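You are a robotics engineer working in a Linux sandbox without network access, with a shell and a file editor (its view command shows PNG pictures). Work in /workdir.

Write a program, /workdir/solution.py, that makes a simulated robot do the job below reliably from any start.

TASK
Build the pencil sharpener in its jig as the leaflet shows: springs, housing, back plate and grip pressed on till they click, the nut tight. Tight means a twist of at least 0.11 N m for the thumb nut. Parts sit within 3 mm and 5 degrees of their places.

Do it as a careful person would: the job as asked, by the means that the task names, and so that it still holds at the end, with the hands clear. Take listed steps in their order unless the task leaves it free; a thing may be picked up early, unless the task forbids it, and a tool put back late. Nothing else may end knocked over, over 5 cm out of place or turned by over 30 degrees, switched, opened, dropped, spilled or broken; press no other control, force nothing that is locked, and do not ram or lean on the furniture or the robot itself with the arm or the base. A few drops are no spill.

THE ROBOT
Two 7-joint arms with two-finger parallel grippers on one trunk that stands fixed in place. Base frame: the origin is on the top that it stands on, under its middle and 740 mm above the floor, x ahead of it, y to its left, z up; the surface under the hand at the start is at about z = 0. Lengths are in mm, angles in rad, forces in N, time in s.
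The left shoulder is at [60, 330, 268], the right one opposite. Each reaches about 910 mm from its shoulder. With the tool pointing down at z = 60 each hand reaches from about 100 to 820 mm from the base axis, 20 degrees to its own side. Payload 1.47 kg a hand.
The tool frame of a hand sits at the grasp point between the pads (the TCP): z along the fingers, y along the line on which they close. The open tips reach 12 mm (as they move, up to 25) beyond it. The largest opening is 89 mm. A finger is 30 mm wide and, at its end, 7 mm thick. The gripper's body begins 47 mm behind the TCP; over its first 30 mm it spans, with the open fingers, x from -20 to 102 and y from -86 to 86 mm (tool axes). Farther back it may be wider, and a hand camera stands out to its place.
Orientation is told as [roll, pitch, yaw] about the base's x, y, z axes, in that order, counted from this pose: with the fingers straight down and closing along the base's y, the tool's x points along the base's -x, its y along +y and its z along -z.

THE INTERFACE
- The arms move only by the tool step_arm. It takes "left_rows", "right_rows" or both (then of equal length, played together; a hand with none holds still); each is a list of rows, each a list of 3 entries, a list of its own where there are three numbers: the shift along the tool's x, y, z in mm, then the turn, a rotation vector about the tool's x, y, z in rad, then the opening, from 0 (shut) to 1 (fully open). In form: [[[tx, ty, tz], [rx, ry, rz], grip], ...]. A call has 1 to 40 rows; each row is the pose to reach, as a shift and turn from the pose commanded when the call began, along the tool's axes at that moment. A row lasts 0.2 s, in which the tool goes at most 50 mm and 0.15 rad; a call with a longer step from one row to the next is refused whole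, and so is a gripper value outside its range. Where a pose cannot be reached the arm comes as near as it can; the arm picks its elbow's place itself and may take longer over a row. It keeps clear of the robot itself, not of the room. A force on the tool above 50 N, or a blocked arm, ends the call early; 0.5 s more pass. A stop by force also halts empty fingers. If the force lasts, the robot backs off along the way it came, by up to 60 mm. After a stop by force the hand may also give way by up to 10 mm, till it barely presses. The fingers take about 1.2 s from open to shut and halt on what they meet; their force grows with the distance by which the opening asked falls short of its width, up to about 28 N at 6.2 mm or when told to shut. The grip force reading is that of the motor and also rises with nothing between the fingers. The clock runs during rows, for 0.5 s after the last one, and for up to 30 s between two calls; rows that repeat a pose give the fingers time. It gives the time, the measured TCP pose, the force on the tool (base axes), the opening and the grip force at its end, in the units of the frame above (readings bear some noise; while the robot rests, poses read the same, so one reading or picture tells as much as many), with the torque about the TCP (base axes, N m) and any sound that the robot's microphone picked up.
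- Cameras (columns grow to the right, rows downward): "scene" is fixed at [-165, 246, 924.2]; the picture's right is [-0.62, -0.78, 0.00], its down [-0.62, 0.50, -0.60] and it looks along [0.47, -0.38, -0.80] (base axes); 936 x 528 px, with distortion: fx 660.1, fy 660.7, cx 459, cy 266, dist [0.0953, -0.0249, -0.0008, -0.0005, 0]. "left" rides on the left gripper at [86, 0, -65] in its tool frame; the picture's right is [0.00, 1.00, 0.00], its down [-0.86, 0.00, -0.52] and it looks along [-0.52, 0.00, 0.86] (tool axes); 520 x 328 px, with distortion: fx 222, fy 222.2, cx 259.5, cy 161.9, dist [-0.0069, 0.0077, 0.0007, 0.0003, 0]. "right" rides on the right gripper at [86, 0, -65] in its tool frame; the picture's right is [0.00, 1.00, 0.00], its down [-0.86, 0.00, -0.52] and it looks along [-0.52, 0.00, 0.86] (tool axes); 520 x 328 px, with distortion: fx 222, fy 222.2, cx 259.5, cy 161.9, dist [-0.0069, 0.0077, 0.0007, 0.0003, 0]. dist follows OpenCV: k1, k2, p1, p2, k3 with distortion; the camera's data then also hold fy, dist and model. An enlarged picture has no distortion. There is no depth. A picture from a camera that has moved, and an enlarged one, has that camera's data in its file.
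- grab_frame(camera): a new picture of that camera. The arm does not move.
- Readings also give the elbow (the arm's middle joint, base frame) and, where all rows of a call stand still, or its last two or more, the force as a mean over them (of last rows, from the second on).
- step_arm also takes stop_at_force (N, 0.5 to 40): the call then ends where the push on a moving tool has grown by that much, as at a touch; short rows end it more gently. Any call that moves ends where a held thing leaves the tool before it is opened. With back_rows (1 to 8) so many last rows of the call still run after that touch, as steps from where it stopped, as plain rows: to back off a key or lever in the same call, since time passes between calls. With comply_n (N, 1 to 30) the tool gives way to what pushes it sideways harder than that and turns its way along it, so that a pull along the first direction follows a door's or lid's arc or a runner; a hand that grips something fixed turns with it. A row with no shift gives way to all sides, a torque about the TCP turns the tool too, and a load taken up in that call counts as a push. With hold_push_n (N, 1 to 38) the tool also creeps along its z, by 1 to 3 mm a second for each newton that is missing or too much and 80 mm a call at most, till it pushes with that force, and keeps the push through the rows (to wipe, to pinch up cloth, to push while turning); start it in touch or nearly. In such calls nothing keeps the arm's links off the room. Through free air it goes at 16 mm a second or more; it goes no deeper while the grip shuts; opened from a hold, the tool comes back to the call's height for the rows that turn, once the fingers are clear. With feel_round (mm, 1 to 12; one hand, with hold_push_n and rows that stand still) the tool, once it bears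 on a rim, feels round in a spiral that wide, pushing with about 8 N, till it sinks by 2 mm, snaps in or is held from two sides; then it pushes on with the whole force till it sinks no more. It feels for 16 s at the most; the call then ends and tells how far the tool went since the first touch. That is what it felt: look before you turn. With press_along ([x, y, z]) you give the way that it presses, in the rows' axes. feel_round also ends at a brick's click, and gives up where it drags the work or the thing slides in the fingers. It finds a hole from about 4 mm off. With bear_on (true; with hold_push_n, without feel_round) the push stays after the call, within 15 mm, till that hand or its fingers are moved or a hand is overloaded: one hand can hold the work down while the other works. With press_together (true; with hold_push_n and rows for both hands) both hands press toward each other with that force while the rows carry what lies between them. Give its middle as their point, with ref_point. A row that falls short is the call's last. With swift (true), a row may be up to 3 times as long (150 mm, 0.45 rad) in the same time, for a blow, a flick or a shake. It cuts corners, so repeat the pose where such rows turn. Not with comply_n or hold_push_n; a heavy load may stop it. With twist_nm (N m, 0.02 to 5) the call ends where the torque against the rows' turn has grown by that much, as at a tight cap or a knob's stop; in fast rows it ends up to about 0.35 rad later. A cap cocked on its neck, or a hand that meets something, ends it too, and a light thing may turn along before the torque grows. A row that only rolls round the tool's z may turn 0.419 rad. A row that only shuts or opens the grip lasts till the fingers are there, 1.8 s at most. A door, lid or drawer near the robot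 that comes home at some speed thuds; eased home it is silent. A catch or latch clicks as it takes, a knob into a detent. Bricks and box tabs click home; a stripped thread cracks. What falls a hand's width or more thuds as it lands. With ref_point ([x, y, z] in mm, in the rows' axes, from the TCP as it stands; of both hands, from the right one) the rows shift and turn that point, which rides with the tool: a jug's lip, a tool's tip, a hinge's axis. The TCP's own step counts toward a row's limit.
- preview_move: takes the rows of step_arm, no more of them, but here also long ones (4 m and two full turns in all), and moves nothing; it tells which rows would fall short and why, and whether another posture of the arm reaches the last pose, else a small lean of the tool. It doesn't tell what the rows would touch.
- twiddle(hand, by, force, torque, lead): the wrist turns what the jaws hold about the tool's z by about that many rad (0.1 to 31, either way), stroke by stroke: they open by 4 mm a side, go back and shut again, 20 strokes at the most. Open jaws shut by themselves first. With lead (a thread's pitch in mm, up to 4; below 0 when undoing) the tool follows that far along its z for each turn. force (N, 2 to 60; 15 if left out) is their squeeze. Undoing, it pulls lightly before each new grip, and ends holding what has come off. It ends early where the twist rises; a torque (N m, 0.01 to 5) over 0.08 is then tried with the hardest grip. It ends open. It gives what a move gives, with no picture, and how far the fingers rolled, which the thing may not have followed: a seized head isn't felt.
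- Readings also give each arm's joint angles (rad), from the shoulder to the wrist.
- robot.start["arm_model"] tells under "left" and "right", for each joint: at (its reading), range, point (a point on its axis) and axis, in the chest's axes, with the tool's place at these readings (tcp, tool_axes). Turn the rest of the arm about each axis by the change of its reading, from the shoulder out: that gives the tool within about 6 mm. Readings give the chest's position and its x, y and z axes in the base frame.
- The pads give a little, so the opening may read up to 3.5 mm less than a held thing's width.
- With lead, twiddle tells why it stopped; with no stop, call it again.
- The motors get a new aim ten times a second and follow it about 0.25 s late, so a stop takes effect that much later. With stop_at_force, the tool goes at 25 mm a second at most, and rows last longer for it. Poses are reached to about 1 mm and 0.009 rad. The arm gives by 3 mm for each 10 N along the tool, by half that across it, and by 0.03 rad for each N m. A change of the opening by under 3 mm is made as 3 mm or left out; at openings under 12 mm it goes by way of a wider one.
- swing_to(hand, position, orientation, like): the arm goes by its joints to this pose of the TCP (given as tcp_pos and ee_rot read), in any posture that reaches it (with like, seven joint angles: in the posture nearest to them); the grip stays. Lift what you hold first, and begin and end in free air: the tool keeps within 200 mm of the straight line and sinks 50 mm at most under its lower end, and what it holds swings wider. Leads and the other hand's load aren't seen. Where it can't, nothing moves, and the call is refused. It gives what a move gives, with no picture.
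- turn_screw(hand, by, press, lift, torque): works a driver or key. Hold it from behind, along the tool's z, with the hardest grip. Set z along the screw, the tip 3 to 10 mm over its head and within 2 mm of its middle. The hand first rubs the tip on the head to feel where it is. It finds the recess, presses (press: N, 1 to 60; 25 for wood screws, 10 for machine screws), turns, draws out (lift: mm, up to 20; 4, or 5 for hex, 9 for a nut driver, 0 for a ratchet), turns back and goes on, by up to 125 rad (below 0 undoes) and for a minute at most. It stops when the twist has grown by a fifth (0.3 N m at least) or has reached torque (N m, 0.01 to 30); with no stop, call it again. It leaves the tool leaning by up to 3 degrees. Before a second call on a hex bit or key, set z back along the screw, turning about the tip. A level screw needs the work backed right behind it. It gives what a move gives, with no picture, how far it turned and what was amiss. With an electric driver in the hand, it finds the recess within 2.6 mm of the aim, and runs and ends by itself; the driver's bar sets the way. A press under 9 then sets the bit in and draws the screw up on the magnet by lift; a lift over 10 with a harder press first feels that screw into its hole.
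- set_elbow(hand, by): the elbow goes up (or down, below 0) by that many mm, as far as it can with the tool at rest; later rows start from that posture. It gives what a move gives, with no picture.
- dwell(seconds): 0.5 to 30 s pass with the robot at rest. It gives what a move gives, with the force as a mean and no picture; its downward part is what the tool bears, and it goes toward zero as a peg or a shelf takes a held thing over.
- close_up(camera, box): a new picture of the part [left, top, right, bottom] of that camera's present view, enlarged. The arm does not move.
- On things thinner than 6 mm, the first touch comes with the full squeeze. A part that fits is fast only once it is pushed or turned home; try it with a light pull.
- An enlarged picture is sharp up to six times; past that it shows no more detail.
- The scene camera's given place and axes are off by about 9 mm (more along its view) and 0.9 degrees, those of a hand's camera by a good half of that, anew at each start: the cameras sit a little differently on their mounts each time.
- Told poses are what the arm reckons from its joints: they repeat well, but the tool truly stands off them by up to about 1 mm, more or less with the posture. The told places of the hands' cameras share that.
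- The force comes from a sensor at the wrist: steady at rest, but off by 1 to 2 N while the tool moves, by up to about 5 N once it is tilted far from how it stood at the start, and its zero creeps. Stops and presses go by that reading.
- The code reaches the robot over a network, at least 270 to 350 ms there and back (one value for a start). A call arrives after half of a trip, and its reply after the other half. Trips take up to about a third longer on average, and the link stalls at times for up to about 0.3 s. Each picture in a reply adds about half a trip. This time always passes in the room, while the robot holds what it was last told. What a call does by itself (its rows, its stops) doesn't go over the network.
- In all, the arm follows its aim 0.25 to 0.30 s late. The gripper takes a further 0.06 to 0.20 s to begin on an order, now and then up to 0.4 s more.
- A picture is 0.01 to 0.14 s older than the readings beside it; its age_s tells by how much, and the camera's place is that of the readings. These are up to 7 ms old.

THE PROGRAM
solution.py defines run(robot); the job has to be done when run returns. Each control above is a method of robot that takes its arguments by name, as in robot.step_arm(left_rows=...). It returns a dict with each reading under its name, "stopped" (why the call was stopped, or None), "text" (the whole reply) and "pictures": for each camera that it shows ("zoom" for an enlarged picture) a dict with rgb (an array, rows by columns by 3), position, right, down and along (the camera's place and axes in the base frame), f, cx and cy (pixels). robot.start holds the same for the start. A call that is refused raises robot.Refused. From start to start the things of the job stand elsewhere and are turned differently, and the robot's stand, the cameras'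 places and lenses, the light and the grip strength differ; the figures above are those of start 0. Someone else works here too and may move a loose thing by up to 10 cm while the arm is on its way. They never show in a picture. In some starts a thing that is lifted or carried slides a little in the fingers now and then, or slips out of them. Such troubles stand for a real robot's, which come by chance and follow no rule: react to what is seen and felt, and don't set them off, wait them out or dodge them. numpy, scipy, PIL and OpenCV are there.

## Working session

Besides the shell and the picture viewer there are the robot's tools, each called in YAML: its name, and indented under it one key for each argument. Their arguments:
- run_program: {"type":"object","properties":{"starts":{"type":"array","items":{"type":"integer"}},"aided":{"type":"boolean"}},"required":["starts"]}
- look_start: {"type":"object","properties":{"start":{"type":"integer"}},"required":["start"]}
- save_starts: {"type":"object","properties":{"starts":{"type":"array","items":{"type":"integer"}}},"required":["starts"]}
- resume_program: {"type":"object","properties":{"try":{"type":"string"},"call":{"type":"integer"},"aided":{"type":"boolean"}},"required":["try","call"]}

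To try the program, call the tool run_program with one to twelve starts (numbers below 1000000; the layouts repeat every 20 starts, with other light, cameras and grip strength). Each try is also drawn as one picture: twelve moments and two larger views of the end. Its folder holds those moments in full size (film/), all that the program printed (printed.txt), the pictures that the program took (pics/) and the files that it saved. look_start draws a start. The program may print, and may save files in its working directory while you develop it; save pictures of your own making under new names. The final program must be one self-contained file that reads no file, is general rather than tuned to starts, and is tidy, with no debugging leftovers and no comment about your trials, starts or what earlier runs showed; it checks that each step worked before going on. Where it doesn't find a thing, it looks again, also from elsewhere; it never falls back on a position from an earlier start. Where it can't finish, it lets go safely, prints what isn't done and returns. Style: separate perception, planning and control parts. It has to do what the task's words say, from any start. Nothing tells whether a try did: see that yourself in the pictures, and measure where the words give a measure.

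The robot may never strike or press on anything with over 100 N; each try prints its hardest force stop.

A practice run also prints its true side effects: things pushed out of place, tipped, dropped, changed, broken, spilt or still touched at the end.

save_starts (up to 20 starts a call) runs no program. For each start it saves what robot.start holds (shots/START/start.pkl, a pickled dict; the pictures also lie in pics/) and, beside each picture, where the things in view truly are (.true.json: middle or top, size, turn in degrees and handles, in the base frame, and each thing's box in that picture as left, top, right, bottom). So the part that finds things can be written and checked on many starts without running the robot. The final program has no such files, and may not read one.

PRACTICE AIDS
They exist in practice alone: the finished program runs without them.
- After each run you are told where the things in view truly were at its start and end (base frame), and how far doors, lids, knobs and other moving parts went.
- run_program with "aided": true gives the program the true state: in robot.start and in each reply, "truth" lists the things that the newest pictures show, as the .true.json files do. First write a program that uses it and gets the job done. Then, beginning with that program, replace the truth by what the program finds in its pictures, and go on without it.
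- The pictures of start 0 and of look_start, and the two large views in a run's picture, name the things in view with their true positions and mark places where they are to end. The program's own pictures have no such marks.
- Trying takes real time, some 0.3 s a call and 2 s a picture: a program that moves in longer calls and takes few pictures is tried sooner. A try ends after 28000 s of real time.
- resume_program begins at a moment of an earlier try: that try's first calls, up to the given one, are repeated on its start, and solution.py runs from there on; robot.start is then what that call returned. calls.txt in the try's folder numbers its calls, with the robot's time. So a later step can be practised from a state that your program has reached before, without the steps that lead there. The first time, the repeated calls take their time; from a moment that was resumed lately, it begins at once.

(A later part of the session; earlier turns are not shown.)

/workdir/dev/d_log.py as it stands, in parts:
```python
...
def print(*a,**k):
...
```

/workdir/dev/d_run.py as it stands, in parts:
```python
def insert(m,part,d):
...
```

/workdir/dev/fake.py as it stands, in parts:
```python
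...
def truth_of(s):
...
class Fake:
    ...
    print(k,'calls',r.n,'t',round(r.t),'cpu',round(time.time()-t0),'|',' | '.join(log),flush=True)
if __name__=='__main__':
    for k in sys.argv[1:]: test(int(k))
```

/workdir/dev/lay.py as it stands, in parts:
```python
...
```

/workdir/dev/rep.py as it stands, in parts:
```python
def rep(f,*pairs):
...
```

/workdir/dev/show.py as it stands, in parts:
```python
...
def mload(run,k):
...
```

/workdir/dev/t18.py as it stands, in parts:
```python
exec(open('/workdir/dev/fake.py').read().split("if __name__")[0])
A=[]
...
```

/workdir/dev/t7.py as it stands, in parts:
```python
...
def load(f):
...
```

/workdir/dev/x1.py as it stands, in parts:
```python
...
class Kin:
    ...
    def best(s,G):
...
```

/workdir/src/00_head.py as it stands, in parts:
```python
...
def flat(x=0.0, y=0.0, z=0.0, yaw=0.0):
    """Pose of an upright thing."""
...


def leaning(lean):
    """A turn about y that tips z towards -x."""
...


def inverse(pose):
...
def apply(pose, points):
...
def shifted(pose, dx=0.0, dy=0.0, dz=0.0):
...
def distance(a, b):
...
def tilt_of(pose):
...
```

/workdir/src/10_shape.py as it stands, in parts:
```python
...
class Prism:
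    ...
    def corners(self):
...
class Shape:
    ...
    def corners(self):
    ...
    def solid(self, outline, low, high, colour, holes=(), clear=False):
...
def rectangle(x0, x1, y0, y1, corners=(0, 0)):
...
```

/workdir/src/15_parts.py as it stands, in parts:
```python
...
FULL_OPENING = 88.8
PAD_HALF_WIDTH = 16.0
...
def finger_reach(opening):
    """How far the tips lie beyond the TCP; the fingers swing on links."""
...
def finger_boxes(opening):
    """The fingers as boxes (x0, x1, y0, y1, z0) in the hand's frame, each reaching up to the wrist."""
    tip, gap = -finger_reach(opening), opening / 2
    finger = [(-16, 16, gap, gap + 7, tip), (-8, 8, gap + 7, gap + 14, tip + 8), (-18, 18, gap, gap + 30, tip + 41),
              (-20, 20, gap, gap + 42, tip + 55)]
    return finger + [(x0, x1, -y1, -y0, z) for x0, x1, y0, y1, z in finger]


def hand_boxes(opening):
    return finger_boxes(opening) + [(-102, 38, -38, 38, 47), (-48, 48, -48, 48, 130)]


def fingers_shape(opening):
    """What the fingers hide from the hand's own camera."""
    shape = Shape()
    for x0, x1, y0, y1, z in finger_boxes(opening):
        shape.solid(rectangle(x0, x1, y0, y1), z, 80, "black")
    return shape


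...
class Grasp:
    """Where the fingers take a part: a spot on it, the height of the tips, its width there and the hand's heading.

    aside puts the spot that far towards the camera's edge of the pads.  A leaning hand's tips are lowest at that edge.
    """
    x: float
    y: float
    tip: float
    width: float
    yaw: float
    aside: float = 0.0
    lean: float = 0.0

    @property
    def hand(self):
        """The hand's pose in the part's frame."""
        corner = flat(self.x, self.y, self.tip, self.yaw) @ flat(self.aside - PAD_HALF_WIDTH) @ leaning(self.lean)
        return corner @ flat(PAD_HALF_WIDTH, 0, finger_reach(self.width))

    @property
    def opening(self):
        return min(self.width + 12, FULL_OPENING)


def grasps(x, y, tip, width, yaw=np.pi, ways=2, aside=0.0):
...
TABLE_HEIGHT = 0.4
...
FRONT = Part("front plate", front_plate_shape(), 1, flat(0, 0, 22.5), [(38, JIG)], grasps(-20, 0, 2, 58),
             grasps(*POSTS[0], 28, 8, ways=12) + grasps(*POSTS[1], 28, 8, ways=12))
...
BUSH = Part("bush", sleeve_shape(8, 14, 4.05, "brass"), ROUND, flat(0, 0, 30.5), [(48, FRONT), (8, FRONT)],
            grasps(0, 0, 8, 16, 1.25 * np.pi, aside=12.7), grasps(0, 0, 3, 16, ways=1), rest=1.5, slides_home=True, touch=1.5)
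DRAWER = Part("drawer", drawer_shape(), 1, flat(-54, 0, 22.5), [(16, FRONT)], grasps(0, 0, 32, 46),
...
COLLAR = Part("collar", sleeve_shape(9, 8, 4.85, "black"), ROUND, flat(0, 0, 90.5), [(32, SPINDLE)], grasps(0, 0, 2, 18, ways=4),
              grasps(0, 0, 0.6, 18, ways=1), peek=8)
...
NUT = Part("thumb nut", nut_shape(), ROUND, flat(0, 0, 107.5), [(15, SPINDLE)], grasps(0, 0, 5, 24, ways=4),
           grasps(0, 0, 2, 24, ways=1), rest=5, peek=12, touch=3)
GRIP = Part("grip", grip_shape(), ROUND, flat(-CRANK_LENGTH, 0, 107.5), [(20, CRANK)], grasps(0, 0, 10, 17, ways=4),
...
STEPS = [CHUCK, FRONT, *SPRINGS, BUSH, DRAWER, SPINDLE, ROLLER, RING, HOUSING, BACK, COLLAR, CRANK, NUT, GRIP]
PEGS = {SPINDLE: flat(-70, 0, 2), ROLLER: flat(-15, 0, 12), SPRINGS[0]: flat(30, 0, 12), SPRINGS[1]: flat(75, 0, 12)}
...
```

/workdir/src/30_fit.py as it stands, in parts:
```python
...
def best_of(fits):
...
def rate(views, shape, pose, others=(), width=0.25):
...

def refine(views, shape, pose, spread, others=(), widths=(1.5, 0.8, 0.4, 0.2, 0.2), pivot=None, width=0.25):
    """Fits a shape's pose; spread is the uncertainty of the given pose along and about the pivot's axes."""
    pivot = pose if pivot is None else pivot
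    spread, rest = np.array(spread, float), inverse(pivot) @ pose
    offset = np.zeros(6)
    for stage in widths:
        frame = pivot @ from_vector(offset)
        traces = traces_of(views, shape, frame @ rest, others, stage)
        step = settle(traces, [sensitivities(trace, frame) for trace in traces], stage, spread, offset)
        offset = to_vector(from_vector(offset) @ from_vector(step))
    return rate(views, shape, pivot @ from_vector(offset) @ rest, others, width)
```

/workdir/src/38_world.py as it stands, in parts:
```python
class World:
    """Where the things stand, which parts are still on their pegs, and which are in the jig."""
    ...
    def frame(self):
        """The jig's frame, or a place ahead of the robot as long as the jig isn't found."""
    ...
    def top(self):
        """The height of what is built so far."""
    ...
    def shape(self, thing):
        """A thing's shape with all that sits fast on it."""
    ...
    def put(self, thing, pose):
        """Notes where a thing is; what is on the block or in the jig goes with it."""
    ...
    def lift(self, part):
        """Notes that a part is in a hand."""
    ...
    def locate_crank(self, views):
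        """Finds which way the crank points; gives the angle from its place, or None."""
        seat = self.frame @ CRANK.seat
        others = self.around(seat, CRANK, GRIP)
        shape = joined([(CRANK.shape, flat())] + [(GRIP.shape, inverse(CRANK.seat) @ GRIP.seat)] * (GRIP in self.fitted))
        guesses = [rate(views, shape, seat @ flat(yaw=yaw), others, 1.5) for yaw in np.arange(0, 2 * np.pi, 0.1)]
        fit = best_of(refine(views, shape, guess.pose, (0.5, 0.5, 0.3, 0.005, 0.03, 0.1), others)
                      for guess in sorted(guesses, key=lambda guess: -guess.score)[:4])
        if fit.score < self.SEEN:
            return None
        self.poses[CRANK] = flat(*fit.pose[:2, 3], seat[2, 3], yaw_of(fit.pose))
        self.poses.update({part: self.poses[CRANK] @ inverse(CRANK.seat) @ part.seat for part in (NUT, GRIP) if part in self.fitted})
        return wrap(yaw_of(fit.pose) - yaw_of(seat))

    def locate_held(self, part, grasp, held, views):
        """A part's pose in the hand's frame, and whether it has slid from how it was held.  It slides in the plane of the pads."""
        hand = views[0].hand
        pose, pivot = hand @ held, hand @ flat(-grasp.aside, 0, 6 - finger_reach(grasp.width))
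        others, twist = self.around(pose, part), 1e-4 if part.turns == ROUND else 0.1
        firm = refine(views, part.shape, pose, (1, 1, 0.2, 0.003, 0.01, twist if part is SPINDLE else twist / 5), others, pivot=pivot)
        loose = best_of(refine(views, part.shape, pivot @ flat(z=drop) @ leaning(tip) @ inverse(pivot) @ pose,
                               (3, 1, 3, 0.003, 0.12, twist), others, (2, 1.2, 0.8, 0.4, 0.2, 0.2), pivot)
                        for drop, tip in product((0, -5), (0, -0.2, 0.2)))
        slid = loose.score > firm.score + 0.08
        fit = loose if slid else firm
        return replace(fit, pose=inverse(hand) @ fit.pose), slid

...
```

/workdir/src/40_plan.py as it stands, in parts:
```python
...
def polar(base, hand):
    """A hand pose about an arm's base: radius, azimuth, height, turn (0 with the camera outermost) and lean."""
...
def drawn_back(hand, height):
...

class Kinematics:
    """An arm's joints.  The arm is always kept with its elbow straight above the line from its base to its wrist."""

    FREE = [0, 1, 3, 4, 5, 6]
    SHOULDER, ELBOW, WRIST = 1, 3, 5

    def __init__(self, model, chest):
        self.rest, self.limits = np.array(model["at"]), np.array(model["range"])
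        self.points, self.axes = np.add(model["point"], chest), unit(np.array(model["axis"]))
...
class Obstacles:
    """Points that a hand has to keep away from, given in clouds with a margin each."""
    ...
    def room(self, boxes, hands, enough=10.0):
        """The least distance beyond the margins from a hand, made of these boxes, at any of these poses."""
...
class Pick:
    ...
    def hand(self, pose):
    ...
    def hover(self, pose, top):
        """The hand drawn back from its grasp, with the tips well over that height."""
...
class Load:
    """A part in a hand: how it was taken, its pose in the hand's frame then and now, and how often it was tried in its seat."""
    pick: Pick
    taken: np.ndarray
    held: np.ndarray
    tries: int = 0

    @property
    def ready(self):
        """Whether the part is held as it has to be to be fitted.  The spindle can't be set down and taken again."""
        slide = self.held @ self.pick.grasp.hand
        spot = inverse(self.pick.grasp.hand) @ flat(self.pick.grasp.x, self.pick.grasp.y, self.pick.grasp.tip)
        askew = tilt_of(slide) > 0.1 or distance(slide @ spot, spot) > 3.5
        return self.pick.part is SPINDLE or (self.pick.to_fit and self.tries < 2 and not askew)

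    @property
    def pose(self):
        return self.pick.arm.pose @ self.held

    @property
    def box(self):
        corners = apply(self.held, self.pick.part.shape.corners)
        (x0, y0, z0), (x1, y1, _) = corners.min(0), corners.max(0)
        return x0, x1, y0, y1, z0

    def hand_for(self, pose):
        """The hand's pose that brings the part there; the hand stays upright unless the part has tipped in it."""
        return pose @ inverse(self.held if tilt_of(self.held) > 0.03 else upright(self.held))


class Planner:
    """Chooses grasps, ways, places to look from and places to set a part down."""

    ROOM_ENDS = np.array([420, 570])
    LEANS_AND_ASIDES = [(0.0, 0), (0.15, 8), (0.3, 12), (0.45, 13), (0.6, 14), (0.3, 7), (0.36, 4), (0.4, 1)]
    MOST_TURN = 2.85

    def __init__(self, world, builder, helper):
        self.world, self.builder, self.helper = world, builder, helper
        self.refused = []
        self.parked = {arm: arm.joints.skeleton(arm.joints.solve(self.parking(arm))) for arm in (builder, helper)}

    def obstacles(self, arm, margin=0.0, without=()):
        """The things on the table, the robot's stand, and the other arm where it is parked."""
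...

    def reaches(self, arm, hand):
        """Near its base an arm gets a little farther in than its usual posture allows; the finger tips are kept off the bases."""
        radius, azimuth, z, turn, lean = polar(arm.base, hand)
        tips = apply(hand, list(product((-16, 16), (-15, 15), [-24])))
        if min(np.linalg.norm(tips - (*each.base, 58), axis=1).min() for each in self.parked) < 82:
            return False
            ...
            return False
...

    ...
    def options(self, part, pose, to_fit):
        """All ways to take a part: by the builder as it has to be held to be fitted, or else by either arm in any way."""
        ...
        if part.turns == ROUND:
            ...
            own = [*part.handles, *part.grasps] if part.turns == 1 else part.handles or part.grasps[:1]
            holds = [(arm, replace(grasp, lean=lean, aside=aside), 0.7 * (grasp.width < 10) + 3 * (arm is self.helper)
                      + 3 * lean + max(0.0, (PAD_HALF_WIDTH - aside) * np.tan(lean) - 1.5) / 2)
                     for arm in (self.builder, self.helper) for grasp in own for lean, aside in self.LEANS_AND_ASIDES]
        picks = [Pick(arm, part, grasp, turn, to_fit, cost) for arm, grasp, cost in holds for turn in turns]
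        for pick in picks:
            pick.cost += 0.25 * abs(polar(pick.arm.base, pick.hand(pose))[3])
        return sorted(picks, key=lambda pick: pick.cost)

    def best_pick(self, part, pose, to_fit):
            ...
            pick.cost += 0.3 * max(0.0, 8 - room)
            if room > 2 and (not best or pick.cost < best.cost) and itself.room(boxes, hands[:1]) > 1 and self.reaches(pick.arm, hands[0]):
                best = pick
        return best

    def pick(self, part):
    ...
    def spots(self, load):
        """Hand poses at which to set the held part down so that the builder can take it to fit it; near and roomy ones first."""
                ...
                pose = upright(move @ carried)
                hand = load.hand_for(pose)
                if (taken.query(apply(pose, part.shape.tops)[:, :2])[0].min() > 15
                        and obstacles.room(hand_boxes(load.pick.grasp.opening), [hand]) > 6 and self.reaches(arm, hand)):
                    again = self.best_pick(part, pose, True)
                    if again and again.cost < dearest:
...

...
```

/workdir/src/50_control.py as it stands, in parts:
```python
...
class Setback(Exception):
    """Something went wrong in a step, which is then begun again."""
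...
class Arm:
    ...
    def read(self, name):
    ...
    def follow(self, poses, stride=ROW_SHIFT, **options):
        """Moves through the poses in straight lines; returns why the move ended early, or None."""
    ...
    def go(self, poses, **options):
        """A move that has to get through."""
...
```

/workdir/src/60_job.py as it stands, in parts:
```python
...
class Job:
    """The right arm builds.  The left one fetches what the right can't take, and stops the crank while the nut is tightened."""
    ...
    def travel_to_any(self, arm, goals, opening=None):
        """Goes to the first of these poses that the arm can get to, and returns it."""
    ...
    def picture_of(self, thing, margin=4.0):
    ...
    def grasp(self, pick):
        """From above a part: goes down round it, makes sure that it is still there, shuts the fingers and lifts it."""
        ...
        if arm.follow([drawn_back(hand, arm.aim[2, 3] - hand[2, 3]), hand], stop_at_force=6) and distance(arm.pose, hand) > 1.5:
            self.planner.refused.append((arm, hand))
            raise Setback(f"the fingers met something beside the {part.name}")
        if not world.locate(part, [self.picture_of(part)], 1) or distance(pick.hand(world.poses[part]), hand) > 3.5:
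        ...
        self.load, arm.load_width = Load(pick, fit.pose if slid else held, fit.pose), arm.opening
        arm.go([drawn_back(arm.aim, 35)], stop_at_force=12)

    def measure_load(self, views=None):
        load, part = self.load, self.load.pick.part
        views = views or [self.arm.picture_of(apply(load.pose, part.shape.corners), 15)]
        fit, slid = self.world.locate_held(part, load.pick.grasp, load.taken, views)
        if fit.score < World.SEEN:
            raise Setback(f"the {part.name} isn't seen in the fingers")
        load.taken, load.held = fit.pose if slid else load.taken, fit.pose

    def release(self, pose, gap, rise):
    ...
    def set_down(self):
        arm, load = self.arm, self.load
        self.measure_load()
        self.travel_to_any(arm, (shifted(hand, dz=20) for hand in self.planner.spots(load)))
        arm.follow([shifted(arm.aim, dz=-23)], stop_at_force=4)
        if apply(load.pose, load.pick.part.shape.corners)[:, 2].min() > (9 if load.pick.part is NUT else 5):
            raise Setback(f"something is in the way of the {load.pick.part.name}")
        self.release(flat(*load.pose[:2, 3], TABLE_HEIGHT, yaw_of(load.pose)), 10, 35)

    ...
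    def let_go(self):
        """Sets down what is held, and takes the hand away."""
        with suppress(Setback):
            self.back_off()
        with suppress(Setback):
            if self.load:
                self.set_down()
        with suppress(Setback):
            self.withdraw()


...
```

```bash
cd /workdir && cat > /tmp/e.py <<'EOF'
import sys; sys.path.insert(0,'dev')
from rep import rep
rep('15_parts.py','''              (-20, 20, gap, gap + 42, tip + 55)]''','''              (-20, 20, gap, gap + 42, tip + 55), (-9, 9, gap, gap + 52, tip + 61)]''',
'''    return finger_boxes(opening) + [(-102, 38, -38, 38, 47), (-48, 48, -48, 48, 130)]''',
'''    body = [(-24, 24, -53, 53, 48), (-38, 38, -53, 53, 75), (0, 64, -22, 22, 80), (-48, 48, -48, 48, 130)]
    return finger_boxes(opening) + body + [(-121, 0, -40, 40, 62)]''',
'''    for x0, x1, y0, y1, z in finger_boxes(opening):
        shape.solid(rectangle(x0, x1, y0, y1), z, 80, "black")''','''    for x0, x1, y0, y1, z in finger_boxes(opening):
        shape.solid(rectangle(x0, x1, y0, y1), z, 80, "black")''',
'''A leaning hand's tips are lowest at that edge.
''','''A leaning hand's tips are lowest at that edge.
    gape is how much wider than the part the fingers are opened.
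''','''    lean: float = 0.0

''','''    lean: float = 0.0
    gape: float = 12.0

''','min(self.width + 12, FULL_OPENING)','min(self.width + self.gape, FULL_OPENING)',
'grasps(0, 0, 2, 24, ways=1)','grasps(0, 0, 0.8, 24, ways=1)','grasps(0, 0, 3, 16, ways=1)','grasps(0, 0, 2, 16, ways=1)')
rep('38_world.py','''        loose = best_of(refine(views, part.shape, pivot @ flat(z=drop) @ leaning(tip) @ inverse(pivot) @ pose,
                               (3, 1, 3, 0.003, 0.12, twist), others, (2, 1.2, 0.8, 0.4, 0.2, 0.2), pivot)
                        for drop, tip in product((0, -5), (0, -0.2, 0.2)))
''','''
        def slides(shifts, drops, tips):
            return [shifted(pivot @ flat(x) @ leaning(tip) @ inverse(pivot) @ pose, dz=-drop) for x, drop, tip in product(shifts, drops, tips)]

        guesses = slides([0], (0, 5), (0, -0.2, 0.2))
        if firm.score < 0.5:
            guesses += likeliest(views, part.shape, slides((-6, 0, 6), range(0, 36, 5), np.linspace(-0.9, 0.9, 13)), others, 6)
        loose = best_of(refine(views, part.shape, guess, (3, 1, 3, 0.003, 0.12, twist), others, (2, 1.2, 0.8, 0.4, 0.2, 0.2), pivot)
                        for guess in guesses)
''','''        guesses = [rate(views, shape, seat @ flat(yaw=yaw), others, 1.5) for yaw in np.arange(0, 2 * np.pi, 0.1)]
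        fit = best_of(refine(views, shape, guess.pose, (0.5, 0.5, 0.3, 0.005, 0.03, 0.1), others)
                      for guess in sorted(guesses, key=lambda guess: -guess.score)[:4])
''','''        guesses = likeliest(views, shape, [seat @ flat(yaw=yaw) for yaw in np.arange(0, 2 * np.pi, 0.1)], others, 4)
        fit = best_of(refine(views, shape, guess, (0.5, 0.5, 0.3, 0.005, 0.03, 0.1), others) for guess in guesses)
''')
rep('30_fit.py','''def refine(views,''','''def likeliest(views, shape, poses, others, count):
    """The poses, of many rough ones, that the views bear out best."""
    return sorted(poses, key=lambda pose: -rate(views, shape, pose, others, 1.5).score)[:count]


def refine(views,''')
rep('40_plan.py','''    """A part in a hand: how it was taken, its pose in the hand's frame then and now, and how often it was tried in its seat."""
''','''    """A part in a hand: how it was taken, its pose in the hand's frame then and now, and how often it was tried in its seat.

    doubt is how much lower it may hang if the camera has lost track of it.
    """
''','''    tries: int = 0
''','''    tries: int = 0
    doubt: float = 0.0
''','''        askew = tilt_of(slide) > 0.1 or distance(slide @ spot, spot) > 3.5
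''','''        askew = self.doubt or tilt_of(slide) > 0.1 or distance(slide @ spot, spot) > 3.5
''','return x0, x1, y0, y1, z0','return x0, x1, y0, y1, z0 - self.doubt',
'''    LEANS_AND_ASIDES = [(0.0, 0), (0.15, 8), (0.3, 12), (0.45, 13), (0.6, 14), (0.3, 7), (0.36, 4), (0.4, 1)]
''','''    # Lean, aside and gape of a grasp.  Wide open, the fingers reach farther round the robot's base.
    SLANTS = ([(lean, aside, 12) for lean, aside in ((0, 0), (0.15, 8), (0.3, 12), (0.45, 13), (0.6, 14), (0.3, 7), (0.36, 4), (0.4, 1))]
              + [(0.5, aside, gape) for aside in (12, 9, 6, 3, 1, -1) for gape in (45, 90)])
''','''        self.refused = []
''','''        self.refused, self.bumps = [], []
''','''    def reaches(self, arm, hand):''','''    def reaches(self, arm, hand, opening=30.0):''',
'list(product((-16, 16), (-15, 15), [-24]))','list(product((-16, 16), (-opening / 2, opening / 2), [-finger_reach(opening)]))',
'''            holds = [(arm, replace(grasp, lean=lean, aside=aside), 0.7 * (grasp.width < 10) + 3 * (arm is self.helper)
                      + 3 * lean + max(0.0, (PAD_HALF_WIDTH - aside) * np.tan(lean) - 1.5) / 2)
                     for arm in (self.builder, self.helper) for grasp in own for lean, aside in self.LEANS_AND_ASIDES]
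''','''            holds = [(arm, replace(grasp, lean=lean, aside=aside, gape=gape), 0.7 * (grasp.width < 10) + 3 * (arm is self.helper)
                      + 3 * lean + max(0.0, (PAD_HALF_WIDTH - aside) * np.tan(lean) - 1.5) / 2 + (gape - 12) / 150)
                     for arm in (self.builder, self.helper) for grasp in own for lean, aside, gape in self.SLANTS]
''','''            pick.cost += 0.25 * abs(polar(pick.arm.base, pick.hand(pose))[3])
''','''            hand = pick.hand(pose)
            pick.cost += 0.25 * abs(polar(pick.arm.base, hand)[3])
            pick.cost += sum(1.5 for bump in self.bumps if distance(bump, hand) < 25 and abs(bump[:3, 1] @ hand[:3, 1]) > 0.98)
''','''            if room > 2 and (not best or pick.cost < best.cost) and itself.room(boxes, hands[:1]) > 1 and self.reaches(pick.arm, hands[0]):
''','''            if (room > 2 and (not best or pick.cost < best.cost) and itself.room(boxes, hands[:1]) > 1
                    and self.reaches(pick.arm, hands[0], pick.grasp.opening)):
''','''                hand = load.hand_for(pose)
                if (taken.query(apply(pose, part.shape.tops)[:, :2])[0].min() > 15
                        and obstacles.room(hand_boxes(load.pick.grasp.opening), [hand]) > 6 and self.reaches(arm, hand)):
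''','''                hand = over_table(load.hand_for(pose), load.pick.grasp.width)
                if (taken.query(apply(pose, part.shape.tops)[:, :2])[0].min() > 15
                        and obstacles.room(hand_boxes(load.pick.grasp.width + 12), [hand]) > 6 and self.reaches(arm, hand)):
''','''class Kinematics:''','''def over_table(hand, opening):
    """The hand's pose, raised if any of the hand would be under the table's top."""
    lowest = apply(hand, [(x, 0, box[4]) for box in hand_boxes(opening) for x in box[:2]])[:, 2].min()
    return shifted(hand, dz=max(0.0, TABLE_HEIGHT - lowest))


class Kinematics:''')
rep('60_job.py','''            self.planner.refused.append((arm, hand))
            raise Setback(f"the fingers met''','''            self.planner.bumps.append(hand)
            raise Setback(f"the fingers met''',
'arm.go([drawn_back(arm.aim, 35)], stop_at_force=12)','arm.go([drawn_back(arm.aim, 35 + 25 * pick.grasp.lean)], stop_at_force=12)\n        self.measure_load()',
'''        views = views or [self.arm.picture_of(apply(load.pose, part.shape.corners), 15)]
        fit, slid = self.world.locate_held(part, load.pick.grasp, load.taken, views)
        if fit.score < World.SEEN:
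            raise Setback(f"the {part.name} isn't seen in the fingers")
        load.taken, load.held = fit.pose if slid else load.taken, fit.pose
''','''        corners = apply(load.pose, part.shape.corners)
        fit, slid = self.world.locate_held(part, load.pick.grasp, load.taken, views or [self.arm.picture_of(corners, 15)])
        if slid or fit.score < World.SEEN:
            fit, slid = self.world.locate_held(part, load.pick.grasp, load.taken, [self.arm.picture_of(corners, 50)])
        if fit.score < World.SEEN:
            load.doubt = 30.0
            raise Setback(f"the {part.name} isn't seen in the fingers")
        load.taken, load.held, load.doubt = fit.pose if slid else load.taken, fit.pose, 0.0
''','''        self.measure_load()
        self.travel_to_any(arm, (shifted(hand, dz=20) for hand in self.planner.spots(load)))
        arm.follow([shifted(arm.aim, dz=-23)], stop_at_force=4)
        if apply(load.pose, load.pick.part.shape.corners)[:, 2].min() > (9 if load.pick.part is NUT else 5):
            raise Setback(f"something is in the way of the {load.pick.part.name}")
''','''        with suppress(Setback):
            self.measure_load()
        above = self.travel_to_any(arm, (shifted(hand, dz=20 + load.doubt) for hand in self.planner.spots(load)))
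        arm.follow([shifted(above, dz=-23 - load.doubt)], stop_at_force=4)
        if above[2, 3] - arm.pose[2, 3] < 15:
            arm.go([shifted(above, dz=20)])
            raise Setback(f"something is in the way of the {load.pick.part.name}")
''')
EOF
python /tmp/e.py && cat > /tmp/t.py <<'EOF'
exec(open('/workdir/dev/show.py').read().split("if __name__")[0])
import time
for k in (19,20,21):
    M=mload('039_start14',k); t=time.time()
    g=Grasp(**M['grasp']); f,sl=M['W'].locate_held(M['P'],g,M['held'],M['V'])
    P=M['V'][0].hand@f.pose; c=apply(P,(M['P'].shape.corners.min(0)+M['P'].shape.corners.max(0))/2)
    print(k,f.score,sl,pv(f.pose@g.hand),c,[(t['centre'],t['yaw'],t['tilt']) for t in M['truth'] if t['name']=='chuck'],time.time()-t)
EOF
python /tmp/t.py; (time python dev/fake.py 3 5 9 12 18 > /tmp/f1.txt 2>&1 & time python dev/fake.py 7 6 17 19 1 > /tmp/f2.txt 2>&1; wait; cat /tmp/f1.txt /tmp/f2.txt)
```

```text
19 0.6654399812983416 False [0.30 0.17 -0.41 | 0.001 0.004 0.002] [128.829 -24.848  22.958] [([129.0, -24.0, 23.0], -82.0, 0)] 0.36812496185302734
20 0.6374903127305085 True [-5.86 -0.72 -22.76 | -0.009 0.026 -0.052] [134.21  -22.709  35.152] [([135.0, -22.0, 36.0], -86.0, 3)] 2.989973783493042
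21 0.6291783342939978 True [-5.70 -0.76 -22.91 | -0.008 0.028 -0.053] [134.071 -22.716  35.012] [([135.0, -23.0, 36.0], -86.0, 3)] 2.9454805850982666
3 calls 470 t 1021 cpu 11 | cal6 | front plate:FETCH r r737 t2.0 l0.15/8 w8 c1.6 | bush:FETCH r r600 t-2.1 l0.15/8 w16 c1.0 | ring gear:FETCH r r493 t-1.7 l0/0 w56 c0.4 | cal6 | housing:FETCH l r467 t-1.2 l0/0 w58 c3.3 | crank:FETCH l r280 t-2.2 l0.6/14 w5 c6.1
5 calls 413 t 916 cpu 8 | cal6 | chuck:fit r r324 t-1.0 l0.0/0.0 w46 c0.9 | drawer:fit r r414 t-1.9 l0.0/0.0 w46 c2.1 | ring gear:FETCH r r122 t0.6 l0.3/12 w42 c1.1 | collar:FETCH r r166 t0.0 l0.15/8 w18 c0.4 | crank:FETCH r r162 t-0.6 l0.15/8 w18 c0.6 | thumb nut:FETCH r r95 t0.0 l0.5/12 w24 c2.1
Setback in 'fit the bush': there is no way to take the bush.
Setback in 'fit the bush': there is no way to take the bush.
Setback in 'fit the bush': there is no way to take the bush.
Setback in 'fit the bush': there is no way to take the bush.
Setback in 'fit the bush': there is no way to take the bush.
Setback in 'fit the bush': there is no way to take the bush.
Setback in 'fit the bush': there is no way to take the bush.
9 calls 436 t 939 cpu 15 | cal6 | chuck:FETCH r r315 t-1.2 l0/0 w5 c1.3 | front plate:FETCH r r477 t0.2 l0/0 w8 c0.7 | STUCK can't fit the bush | ring gear:FETCH r r130 t-0.1 l0.3/12 w42 c0.9 | collar:FETCH r r134 t0.0 l0.3/12 w18 c0.9
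12 calls 466 t 1017 cpu 9 | cal6 | chuck:FETCH r r224 t-0.6 l0/0 w5 c0.9 | bush:FETCH r r132 t0.3 l0.3/12 w16 c1.0 | ring gear:FETCH r r110 t0.0 l0.3/12 w42 c0.9 | collar:FETCH r r97 t-0.2 l0.4/1 w18 c4.1 | thumb nut:FETCH r r102 t0.0 l0.45/13 w24 c1.4
18 calls 443 t 970 cpu 8 | cal6 | chuck:FETCH r r230 t-0.3 l0/0 w5 c0.8 | front plate:fit r r449 t-1.2 l0.0/0.0 w58 c1.7 | bush:FETCH r r106 t0.0 l0.3/12 w16 c0.9 | drawer:fit r r329 t-1.1 l0.0/0.0 w46 c1.2 | ring gear:FETCH r r117 t0.4 l0.3/12 w56 c1.0 | collar:FETCH r r93 t0.0 l0.5/12 w18 c2.1 | crank:fit r r187 t-0.4 l0.0/0.0 w18 c0.9
Setback in 'fit the front plate': the right arm can't get to any of the places.
Setback in 'fit the front plate': the right arm can't get to any of the places.
Setback in 'fit the front plate': the right arm can't get to any of the places.
Setback in 'fit the front plate': the right arm can't get to any of the places.
Setback in 'fit the front plate': the right arm can't get to any of the places.
Setback in 'fit the front plate': the right arm can't get to any of the places.
Setback in 'fit the front plate': the right arm can't get to any of the places.
7 calls 404 t 889 cpu 65 | cal6 | chuck:FETCH r r373 t-0.5 l0/0 w5 c0.8 | front plate:FETCH r r551 t-0.1 l0/0 w8 c0.7 | STUCK can't fit the front plate | ring gear:FETCH r r103 t0.1 l0.3/12 w42 c0.9 | thumb nut:FETCH r r82 t0.0 l0.5/6 w24 c4.9 | grip:FETCH r r99 t0.0 l0.3/7 w17 c1.5
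6 calls 489 t 1061 cpu 8 | cal6 | chuck:FETCH r r285 t-1.5 l0/0 w5 c1.4 | front plate:FETCH r r478 t-0.2 l0/0 w8 c0.7 | bush:FETCH r r109 t0.3 l0.3/12 w16 c1.0 | drawer:FETCH r r352 t-1.7 l0.3/12 w46 c1.3 | ring gear:FETCH r r142 t-0.0 l0.15/8 w42 c0.5 | collar:FETCH r r150 t0.0 l0.15/8 w18 c0.4 | crank:FETCH r r114 t0.0 l0.3/12 w5 c1.6
17 calls 414 t 915 cpu 7 | cal6 | ring gear:FETCH r r147 t-0.1 l0.15/8 w42 c0.5 | collar:FETCH r r168 t0.0 l0.15/8 w18 c0.4 | crank:FETCH r r115 t0.1 l0.3/12 w5 c1.6 | grip:FETCH r r166 t0.0 l0.15/8 w17 c0.4
19 calls 417 t 914 cpu 7 | cal6 | chuck:FETCH r r378 t-0.1 l0/0 w5 c0.7 | spindle:fit r r361 t-2.0 l0.0/0.0 w8 c1.3 | collar:FETCH r r117 t0.5 l0.3/12 w18 c1.0 | crank:FETCH r r104 t-0.0 l0.3/12 w5 c1.6 | thumb nut:FETCH r r109 t0.0 l0.3/12 w24 c0.9
1 calls 425 t 934 cpu 7 | cal6 | chuck:FETCH r r308 t0.2 l0/0 w5 c0.7 | front plate:FETCH r r569 t-0.2 l0/0 w8 c0.8 | ring gear:FETCH r r124 t0.5 l0.3/12 w42 c1.0 | collar:FETCH r r157 t0.0 l0.15/8 w18 c0.4 | thumb nut:FETCH r r144 t0.0 l0.15/8 w24 c0.4
real	0m52.001s
user	0m51.455s
sys	0m0.698s

real	1m35.735s
user	2m27.930s
sys	0m1.057s
```

```bash
cd /workdir && cat > /tmp/t.py <<'EOF'
import sys
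sys.argv=sys.argv[:1]
exec(open('/workdir/dev/fake.py').read())
np.set_printoptions(suppress=True,precision=1,linewidth=200)
def setup(k,part):
    P=truth_of(k); r=Fake(k); j=Job(r); W=j.world
    for t,p in P.items():
        if p is not None and t not in PEGS: W.put(t,p)
    for t in STEPS[:STEPS.index(part)]: W.lift(t); W.fitted.append(t); W.put(t,W.frame@t.seat)
    return j,W
def why(k,part,to_fit=False,tmax=.3):
    j,W=setup(k,part); pl=j.planner; pose=W.poses[part]; print('==',k,part.name,polar(j.builder.base,pose))
    print({t.name:(p[:2,3]-pose[:2,3]).round() for t,p in W.poses.items() if distance(p,pose)<130})
    for pick in pl.options(part,pose,to_fit):
        h=pick.hand(pose); po=polar(pick.arm.base,h)
        if pick.arm is j.builder and abs(po[3])<tmax and (to_fit or pick.grasp.lean>.35):
            boxes=hand_boxes(pick.grasp.opening); hands=[h,pick.hover(pose,part.shape.height)]
            rooms={t.name:round(Obstacles([(apply(p,t.shape.tops),0)]).room(boxes,hands),1) for t,p in W.poses.items() if t is not part}
            rooms['stand']=round(Obstacles([(apply(p,s.tops),0) for s,p in W.stand]).room(boxes,hands),1)
            print(pick.grasp.lean,pick.grasp.aside,pick.grasp.gape,'turn %.2f c%.1f'%(po[3],pick.cost),pl.reaches(pick.arm,h,pick.grasp.opening),{n:v for n,v in rooms.items() if v<8})
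if __name__=='__main__':
    why(9,BUSH,tmax=.1); why(12,COLLAR,tmax=.1); why(7,FRONT,True,4)
EOF
cp /tmp/t.py dev/t20.py; python /tmp/t.py
```

```text
== 9 bush [87.   0.7  0.4  0.9 -0. ]
{'bush': array([0., 0.]), 'collar': array([ 69., -23.])}
0.45 13 12 turn 0.00 c1.4 False {'jig': 7.7, 'chuck': -1.0, 'front plate': -1.0, 'spring 2': -1.0, 'stand': 5.9}
0.6 14 12 turn 0.00 c1.8 False {'jig': -1.0, 'chuck': -1.0, 'front plate': -1.0, 'spring 1': 6.1, 'spring 2': -1.0}
0.5 12 45 turn 0.00 c2.1 False {'jig': 1.3, 'chuck': -1.0, 'front plate': -1.0, 'spring 2': -1.0}
0.5 12 90 turn 0.00 c2.4 True {'jig': 1.3, 'chuck': -1.0, 'front plate': -1.0, 'spring 2': -1.0}
0.36 4 12 turn 0.00 c2.6 True {'chuck': -1.0, 'front plate': 1.6, 'spring 2': -1.0}
0.5 9 45 turn 0.00 c2.9 True {'jig': 0.6, 'chuck': -1.0, 'front plate': -1.0, 'spring 2': -1.0}
0.5 9 90 turn 0.00 c3.2 True {'jig': 0.6, 'chuck': -1.0, 'front plate': -1.0, 'spring 2': -1.0}
0.4 1 12 turn 0.00 c3.6 True {'chuck': -1.0, 'front plate': -1.0, 'spring 2': -1.0}
0.5 6 45 turn 0.00 c3.7 True {'jig': 0.6, 'chuck': -1.0, 'front plate': -1.0, 'spring 2': -1.0}
0.5 6 90 turn 0.00 c4.0 True {'jig': 0.6, 'chuck': -1.0, 'front plate': -1.0, 'spring 2': -1.0}
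0.5 3 45 turn 0.00 c4.5 True {'jig': 0.1, 'chuck': -1.0, 'front plate': -1.0, 'spring 2': -1.0}
0.5 3 90 turn 0.00 c4.8 True {'jig': 0.1, 'chuck': -1.0, 'front plate': -1.0, 'spring 2': -1.0}
0.5 1 45 turn 0.00 c5.1 True {'jig': 0.8, 'chuck': -1.0, 'front plate': -1.0, 'spring 2': -1.0}
0.5 1 90 turn 0.00 c5.4 True {'jig': 0.8, 'chuck': -1.0, 'front plate': -1.0, 'spring 2': -1.0}
0.5 -1 45 turn 0.00 c5.6 True {'jig': 1.7, 'chuck': -1.0, 'front plate': -1.0, 'spring 1': 6.9, 'spring 2': -1.0}
0.5 -1 90 turn 0.00 c5.9 True {'jig': 1.7, 'chuck': -1.0, 'front plate': -1.0, 'spring 1': 6.9, 'spring 2': -1.0}
== 12 collar [87.5  0.5  0.4  1.  -0. ]
{'collar': array([0., 0.]), 'drawer': array([ 57., 115.])}
0.45 13 12 turn 0.00 c1.4 False {'chuck': -1.0, 'front plate': -1.0, 'spring 2': -1.0, 'bush': 4.8, 'drawer': -1.0, 'spindle': -1.0, 'roller': 0.8, 'ring gear': -1.0, 'housing': -1.0, 'back plate': -1.0, 'stand': 5.0}
0.6 14 12 turn 0.00 c1.8 False {'jig': -1.0, 'chuck': -1.0, 'front plate': -1.0, 'spring 1': 4.6, 'spring 2': -1.0, 'bush': -1.0, 'drawer': -1.0, 'spindle': -1.0, 'roller': 0.8, 'ring gear': -1.0, 'housing': -1.0, 'back plate': -1.0}
0.5 12 45 turn 0.00 c2.1 False {'jig': 2.8, 'chuck': -1.0, 'front plate': -1.0, 'spring 2': -1.0, 'bush': -1.0, 'drawer': -1.0, 'spindle': -1.0, 'roller': 0.8, 'ring gear': -1.0, 'housing': -1.0, 'back plate': -1.0}
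0.5 12 90 turn 0.00 c2.4 True {'jig': 2.8, 'chuck': -1.0, 'front plate': -1.0, 'spring 2': -1.0, 'bush': -1.0, 'drawer': -1.0, 'spindle': -1.0, 'roller': 0.8, 'ring gear': -1.0, 'housing': -1.0, 'back plate': -1.0}
0.36 4 12 turn 0.00 c2.6 True {'chuck': -1.0, 'front plate': 3.8, 'spring 2': -1.0, 'bush': 5.1, 'drawer': -1.0, 'spindle': -1.0, 'roller': 0.8, 'ring gear': -1.0, 'housing': -1.0, 'back plate': -1.0}
0.5 9 45 turn 0.00 c2.9 True {'jig': 0.4, 'chuck': -1.0, 'front plate': -1.0, 'spring 2': -1.0, 'bush': -1.0, 'drawer': -1.0, 'spindle': -1.0, 'roller': 0.8, 'ring gear': -1.0, 'housing': -1.0, 'back plate': -1.0}
0.5 9 90 turn 0.00 c3.2 True {'jig': 0.4, 'chuck': -1.0, 'front plate': -1.0, 'spring 2': -1.0, 'bush': -1.0, 'drawer': -1.0, 'spindle': -1.0, 'roller': 0.8, 'ring gear': -1.0, 'housing': -1.0, 'back plate': -1.0}
0.4 1 12 turn 0.00 c3.6 True {'chuck': -1.0, 'front plate': -1.0, 'spring 2': -1.0, 'bush': -1.0, 'drawer': -1.0, 'spindle': -1.0, 'roller': 0.8, 'ring gear': -1.0, 'housing': -1.0, 'back plate': -1.0}
0.5 6 45 turn 0.00 c3.7 True {'jig': -1.0, 'chuck': -1.0, 'front plate': -1.0, 'spring 2': -1.0, 'bush': -1.0, 'drawer': -1.0, 'spindle': -1.0, 'roller': 0.8, 'ring gear': -1.0, 'housing': -1.0, 'back plate': -1.0}
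0.5 6 90 turn 0.00 c4.0 True {'jig': -1.0, 'chuck': -1.0, 'front plate': -1.0, 'spring 2': -1.0, 'bush': -1.0, 'drawer': -1.0, 'spindle': -1.0, 'roller': 0.8, 'ring gear': -1.0, 'housing': -1.0, 'back plate': -1.0}
0.5 3 45 turn 0.00 c4.5 True {'jig': -1.0, 'chuck': -1.0, 'front plate': -1.0, 'spring 1': 7.9, 'spring 2': -1.0, 'bush': -1.0, 'drawer': -1.0, 'spindle': -1.0, 'roller': 0.8, 'ring gear': -1.0, 'housing': -1.0, 'back plate': -1.0}
0.5 3 90 turn 0.00 c4.8 True {'jig': -1.0, 'chuck': -1.0, 'front plate': -1.0, 'spring 1': 7.9, 'spring 2': -1.0, 'bush': -1.0, 'drawer': -1.0, 'spindle': -1.0, 'roller': 0.8, 'ring gear': -1.0, 'housing': -1.0, 'back plate': -1.0}
0.5 1 45 turn 0.00 c5.1 True {'jig': -1.0, 'chuck': -1.0, 'front plate': -1.0, 'spring 1': 6.4, 'spring 2': -1.0, 'bush': -1.0, 'drawer': -1.0, 'spindle': -1.0, 'roller': 0.8, 'ring gear': -1.0, 'housing': -1.0, 'back plate': -1.0}
0.5 1 90 turn 0.00 c5.4 True {'jig': -1.0, 'chuck': -1.0, 'front plate': -1.0, 'spring 1': 6.4, 'spring 2': -1.0, 'bush': -1.0, 'drawer': -1.0, 'spindle': -1.0, 'roller': 0.8, 'ring gear': -1.0, 'housing': -1.0, 'back plate': -1.0}
0.5 -1 45 turn 0.00 c5.6 True {'jig': -1.0, 'chuck': -1.0, 'front plate': -1.0, 'spring 1': 5.2, 'spring 2': -1.0, 'bush': -1.0, 'drawer': -1.0, 'spindle': -1.0, 'roller': 0.8, 'ring gear': -1.0, 'housing': -1.0, 'back plate': -1.0}
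0.5 -1 90 turn 0.00 c5.9 True {'jig': -1.0, 'chuck': -1.0, 'front plate': -1.0, 'spring 1': 5.2, 'spring 2': -1.0, 'bush': -1.0, 'drawer': -1.0, 'spindle': -1.0, 'roller': 0.8, 'ring gear': -1.0, 'housing': -1.0, 'back plate': -1.0}
== 7 front plate [559.6   1.4   0.4   2.   -0. ]
{'front plate': array([0., 0.])}
0.0 0.0 12.0 turn -1.21 c0.3 True {'stand': 2.6}
0.0 0.0 12.0 turn 1.93 c1.3 True {'stand': 2.6}
```

```bash
cd /workdir && python - <<'EOF'
import cv2,numpy as np,glob
ims=[]
for f,(x,y) in (('runs/039_start5/film/11_1416s.png',(430,110)),('runs/039_start5/film/08_809s.png',(430,60)),('runs/039_start5/film/02_95s.png',(420,100)),('runs/039_start5/film/06_503s.png',(520,260)),('runs/039_start5/film/07_656s.png',(450,220)),('runs/039_start5/film/01_54s.png',(470,200))):
    im=cv2.imread(f); y0=max(0,y-80); c=im[y0:y0+160,x-90:x+90]; ims.append(cv2.resize((255*(c/255.)**.6).astype(np.uint8),None,fx=2,fy=2,interpolation=cv2.INTER_CUBIC))
cv2.imwrite('pics/o.png',np.vstack([np.hstack(ims[:3]),np.hstack(ims[3:])]))
EOF
```

```text
(no output)
```

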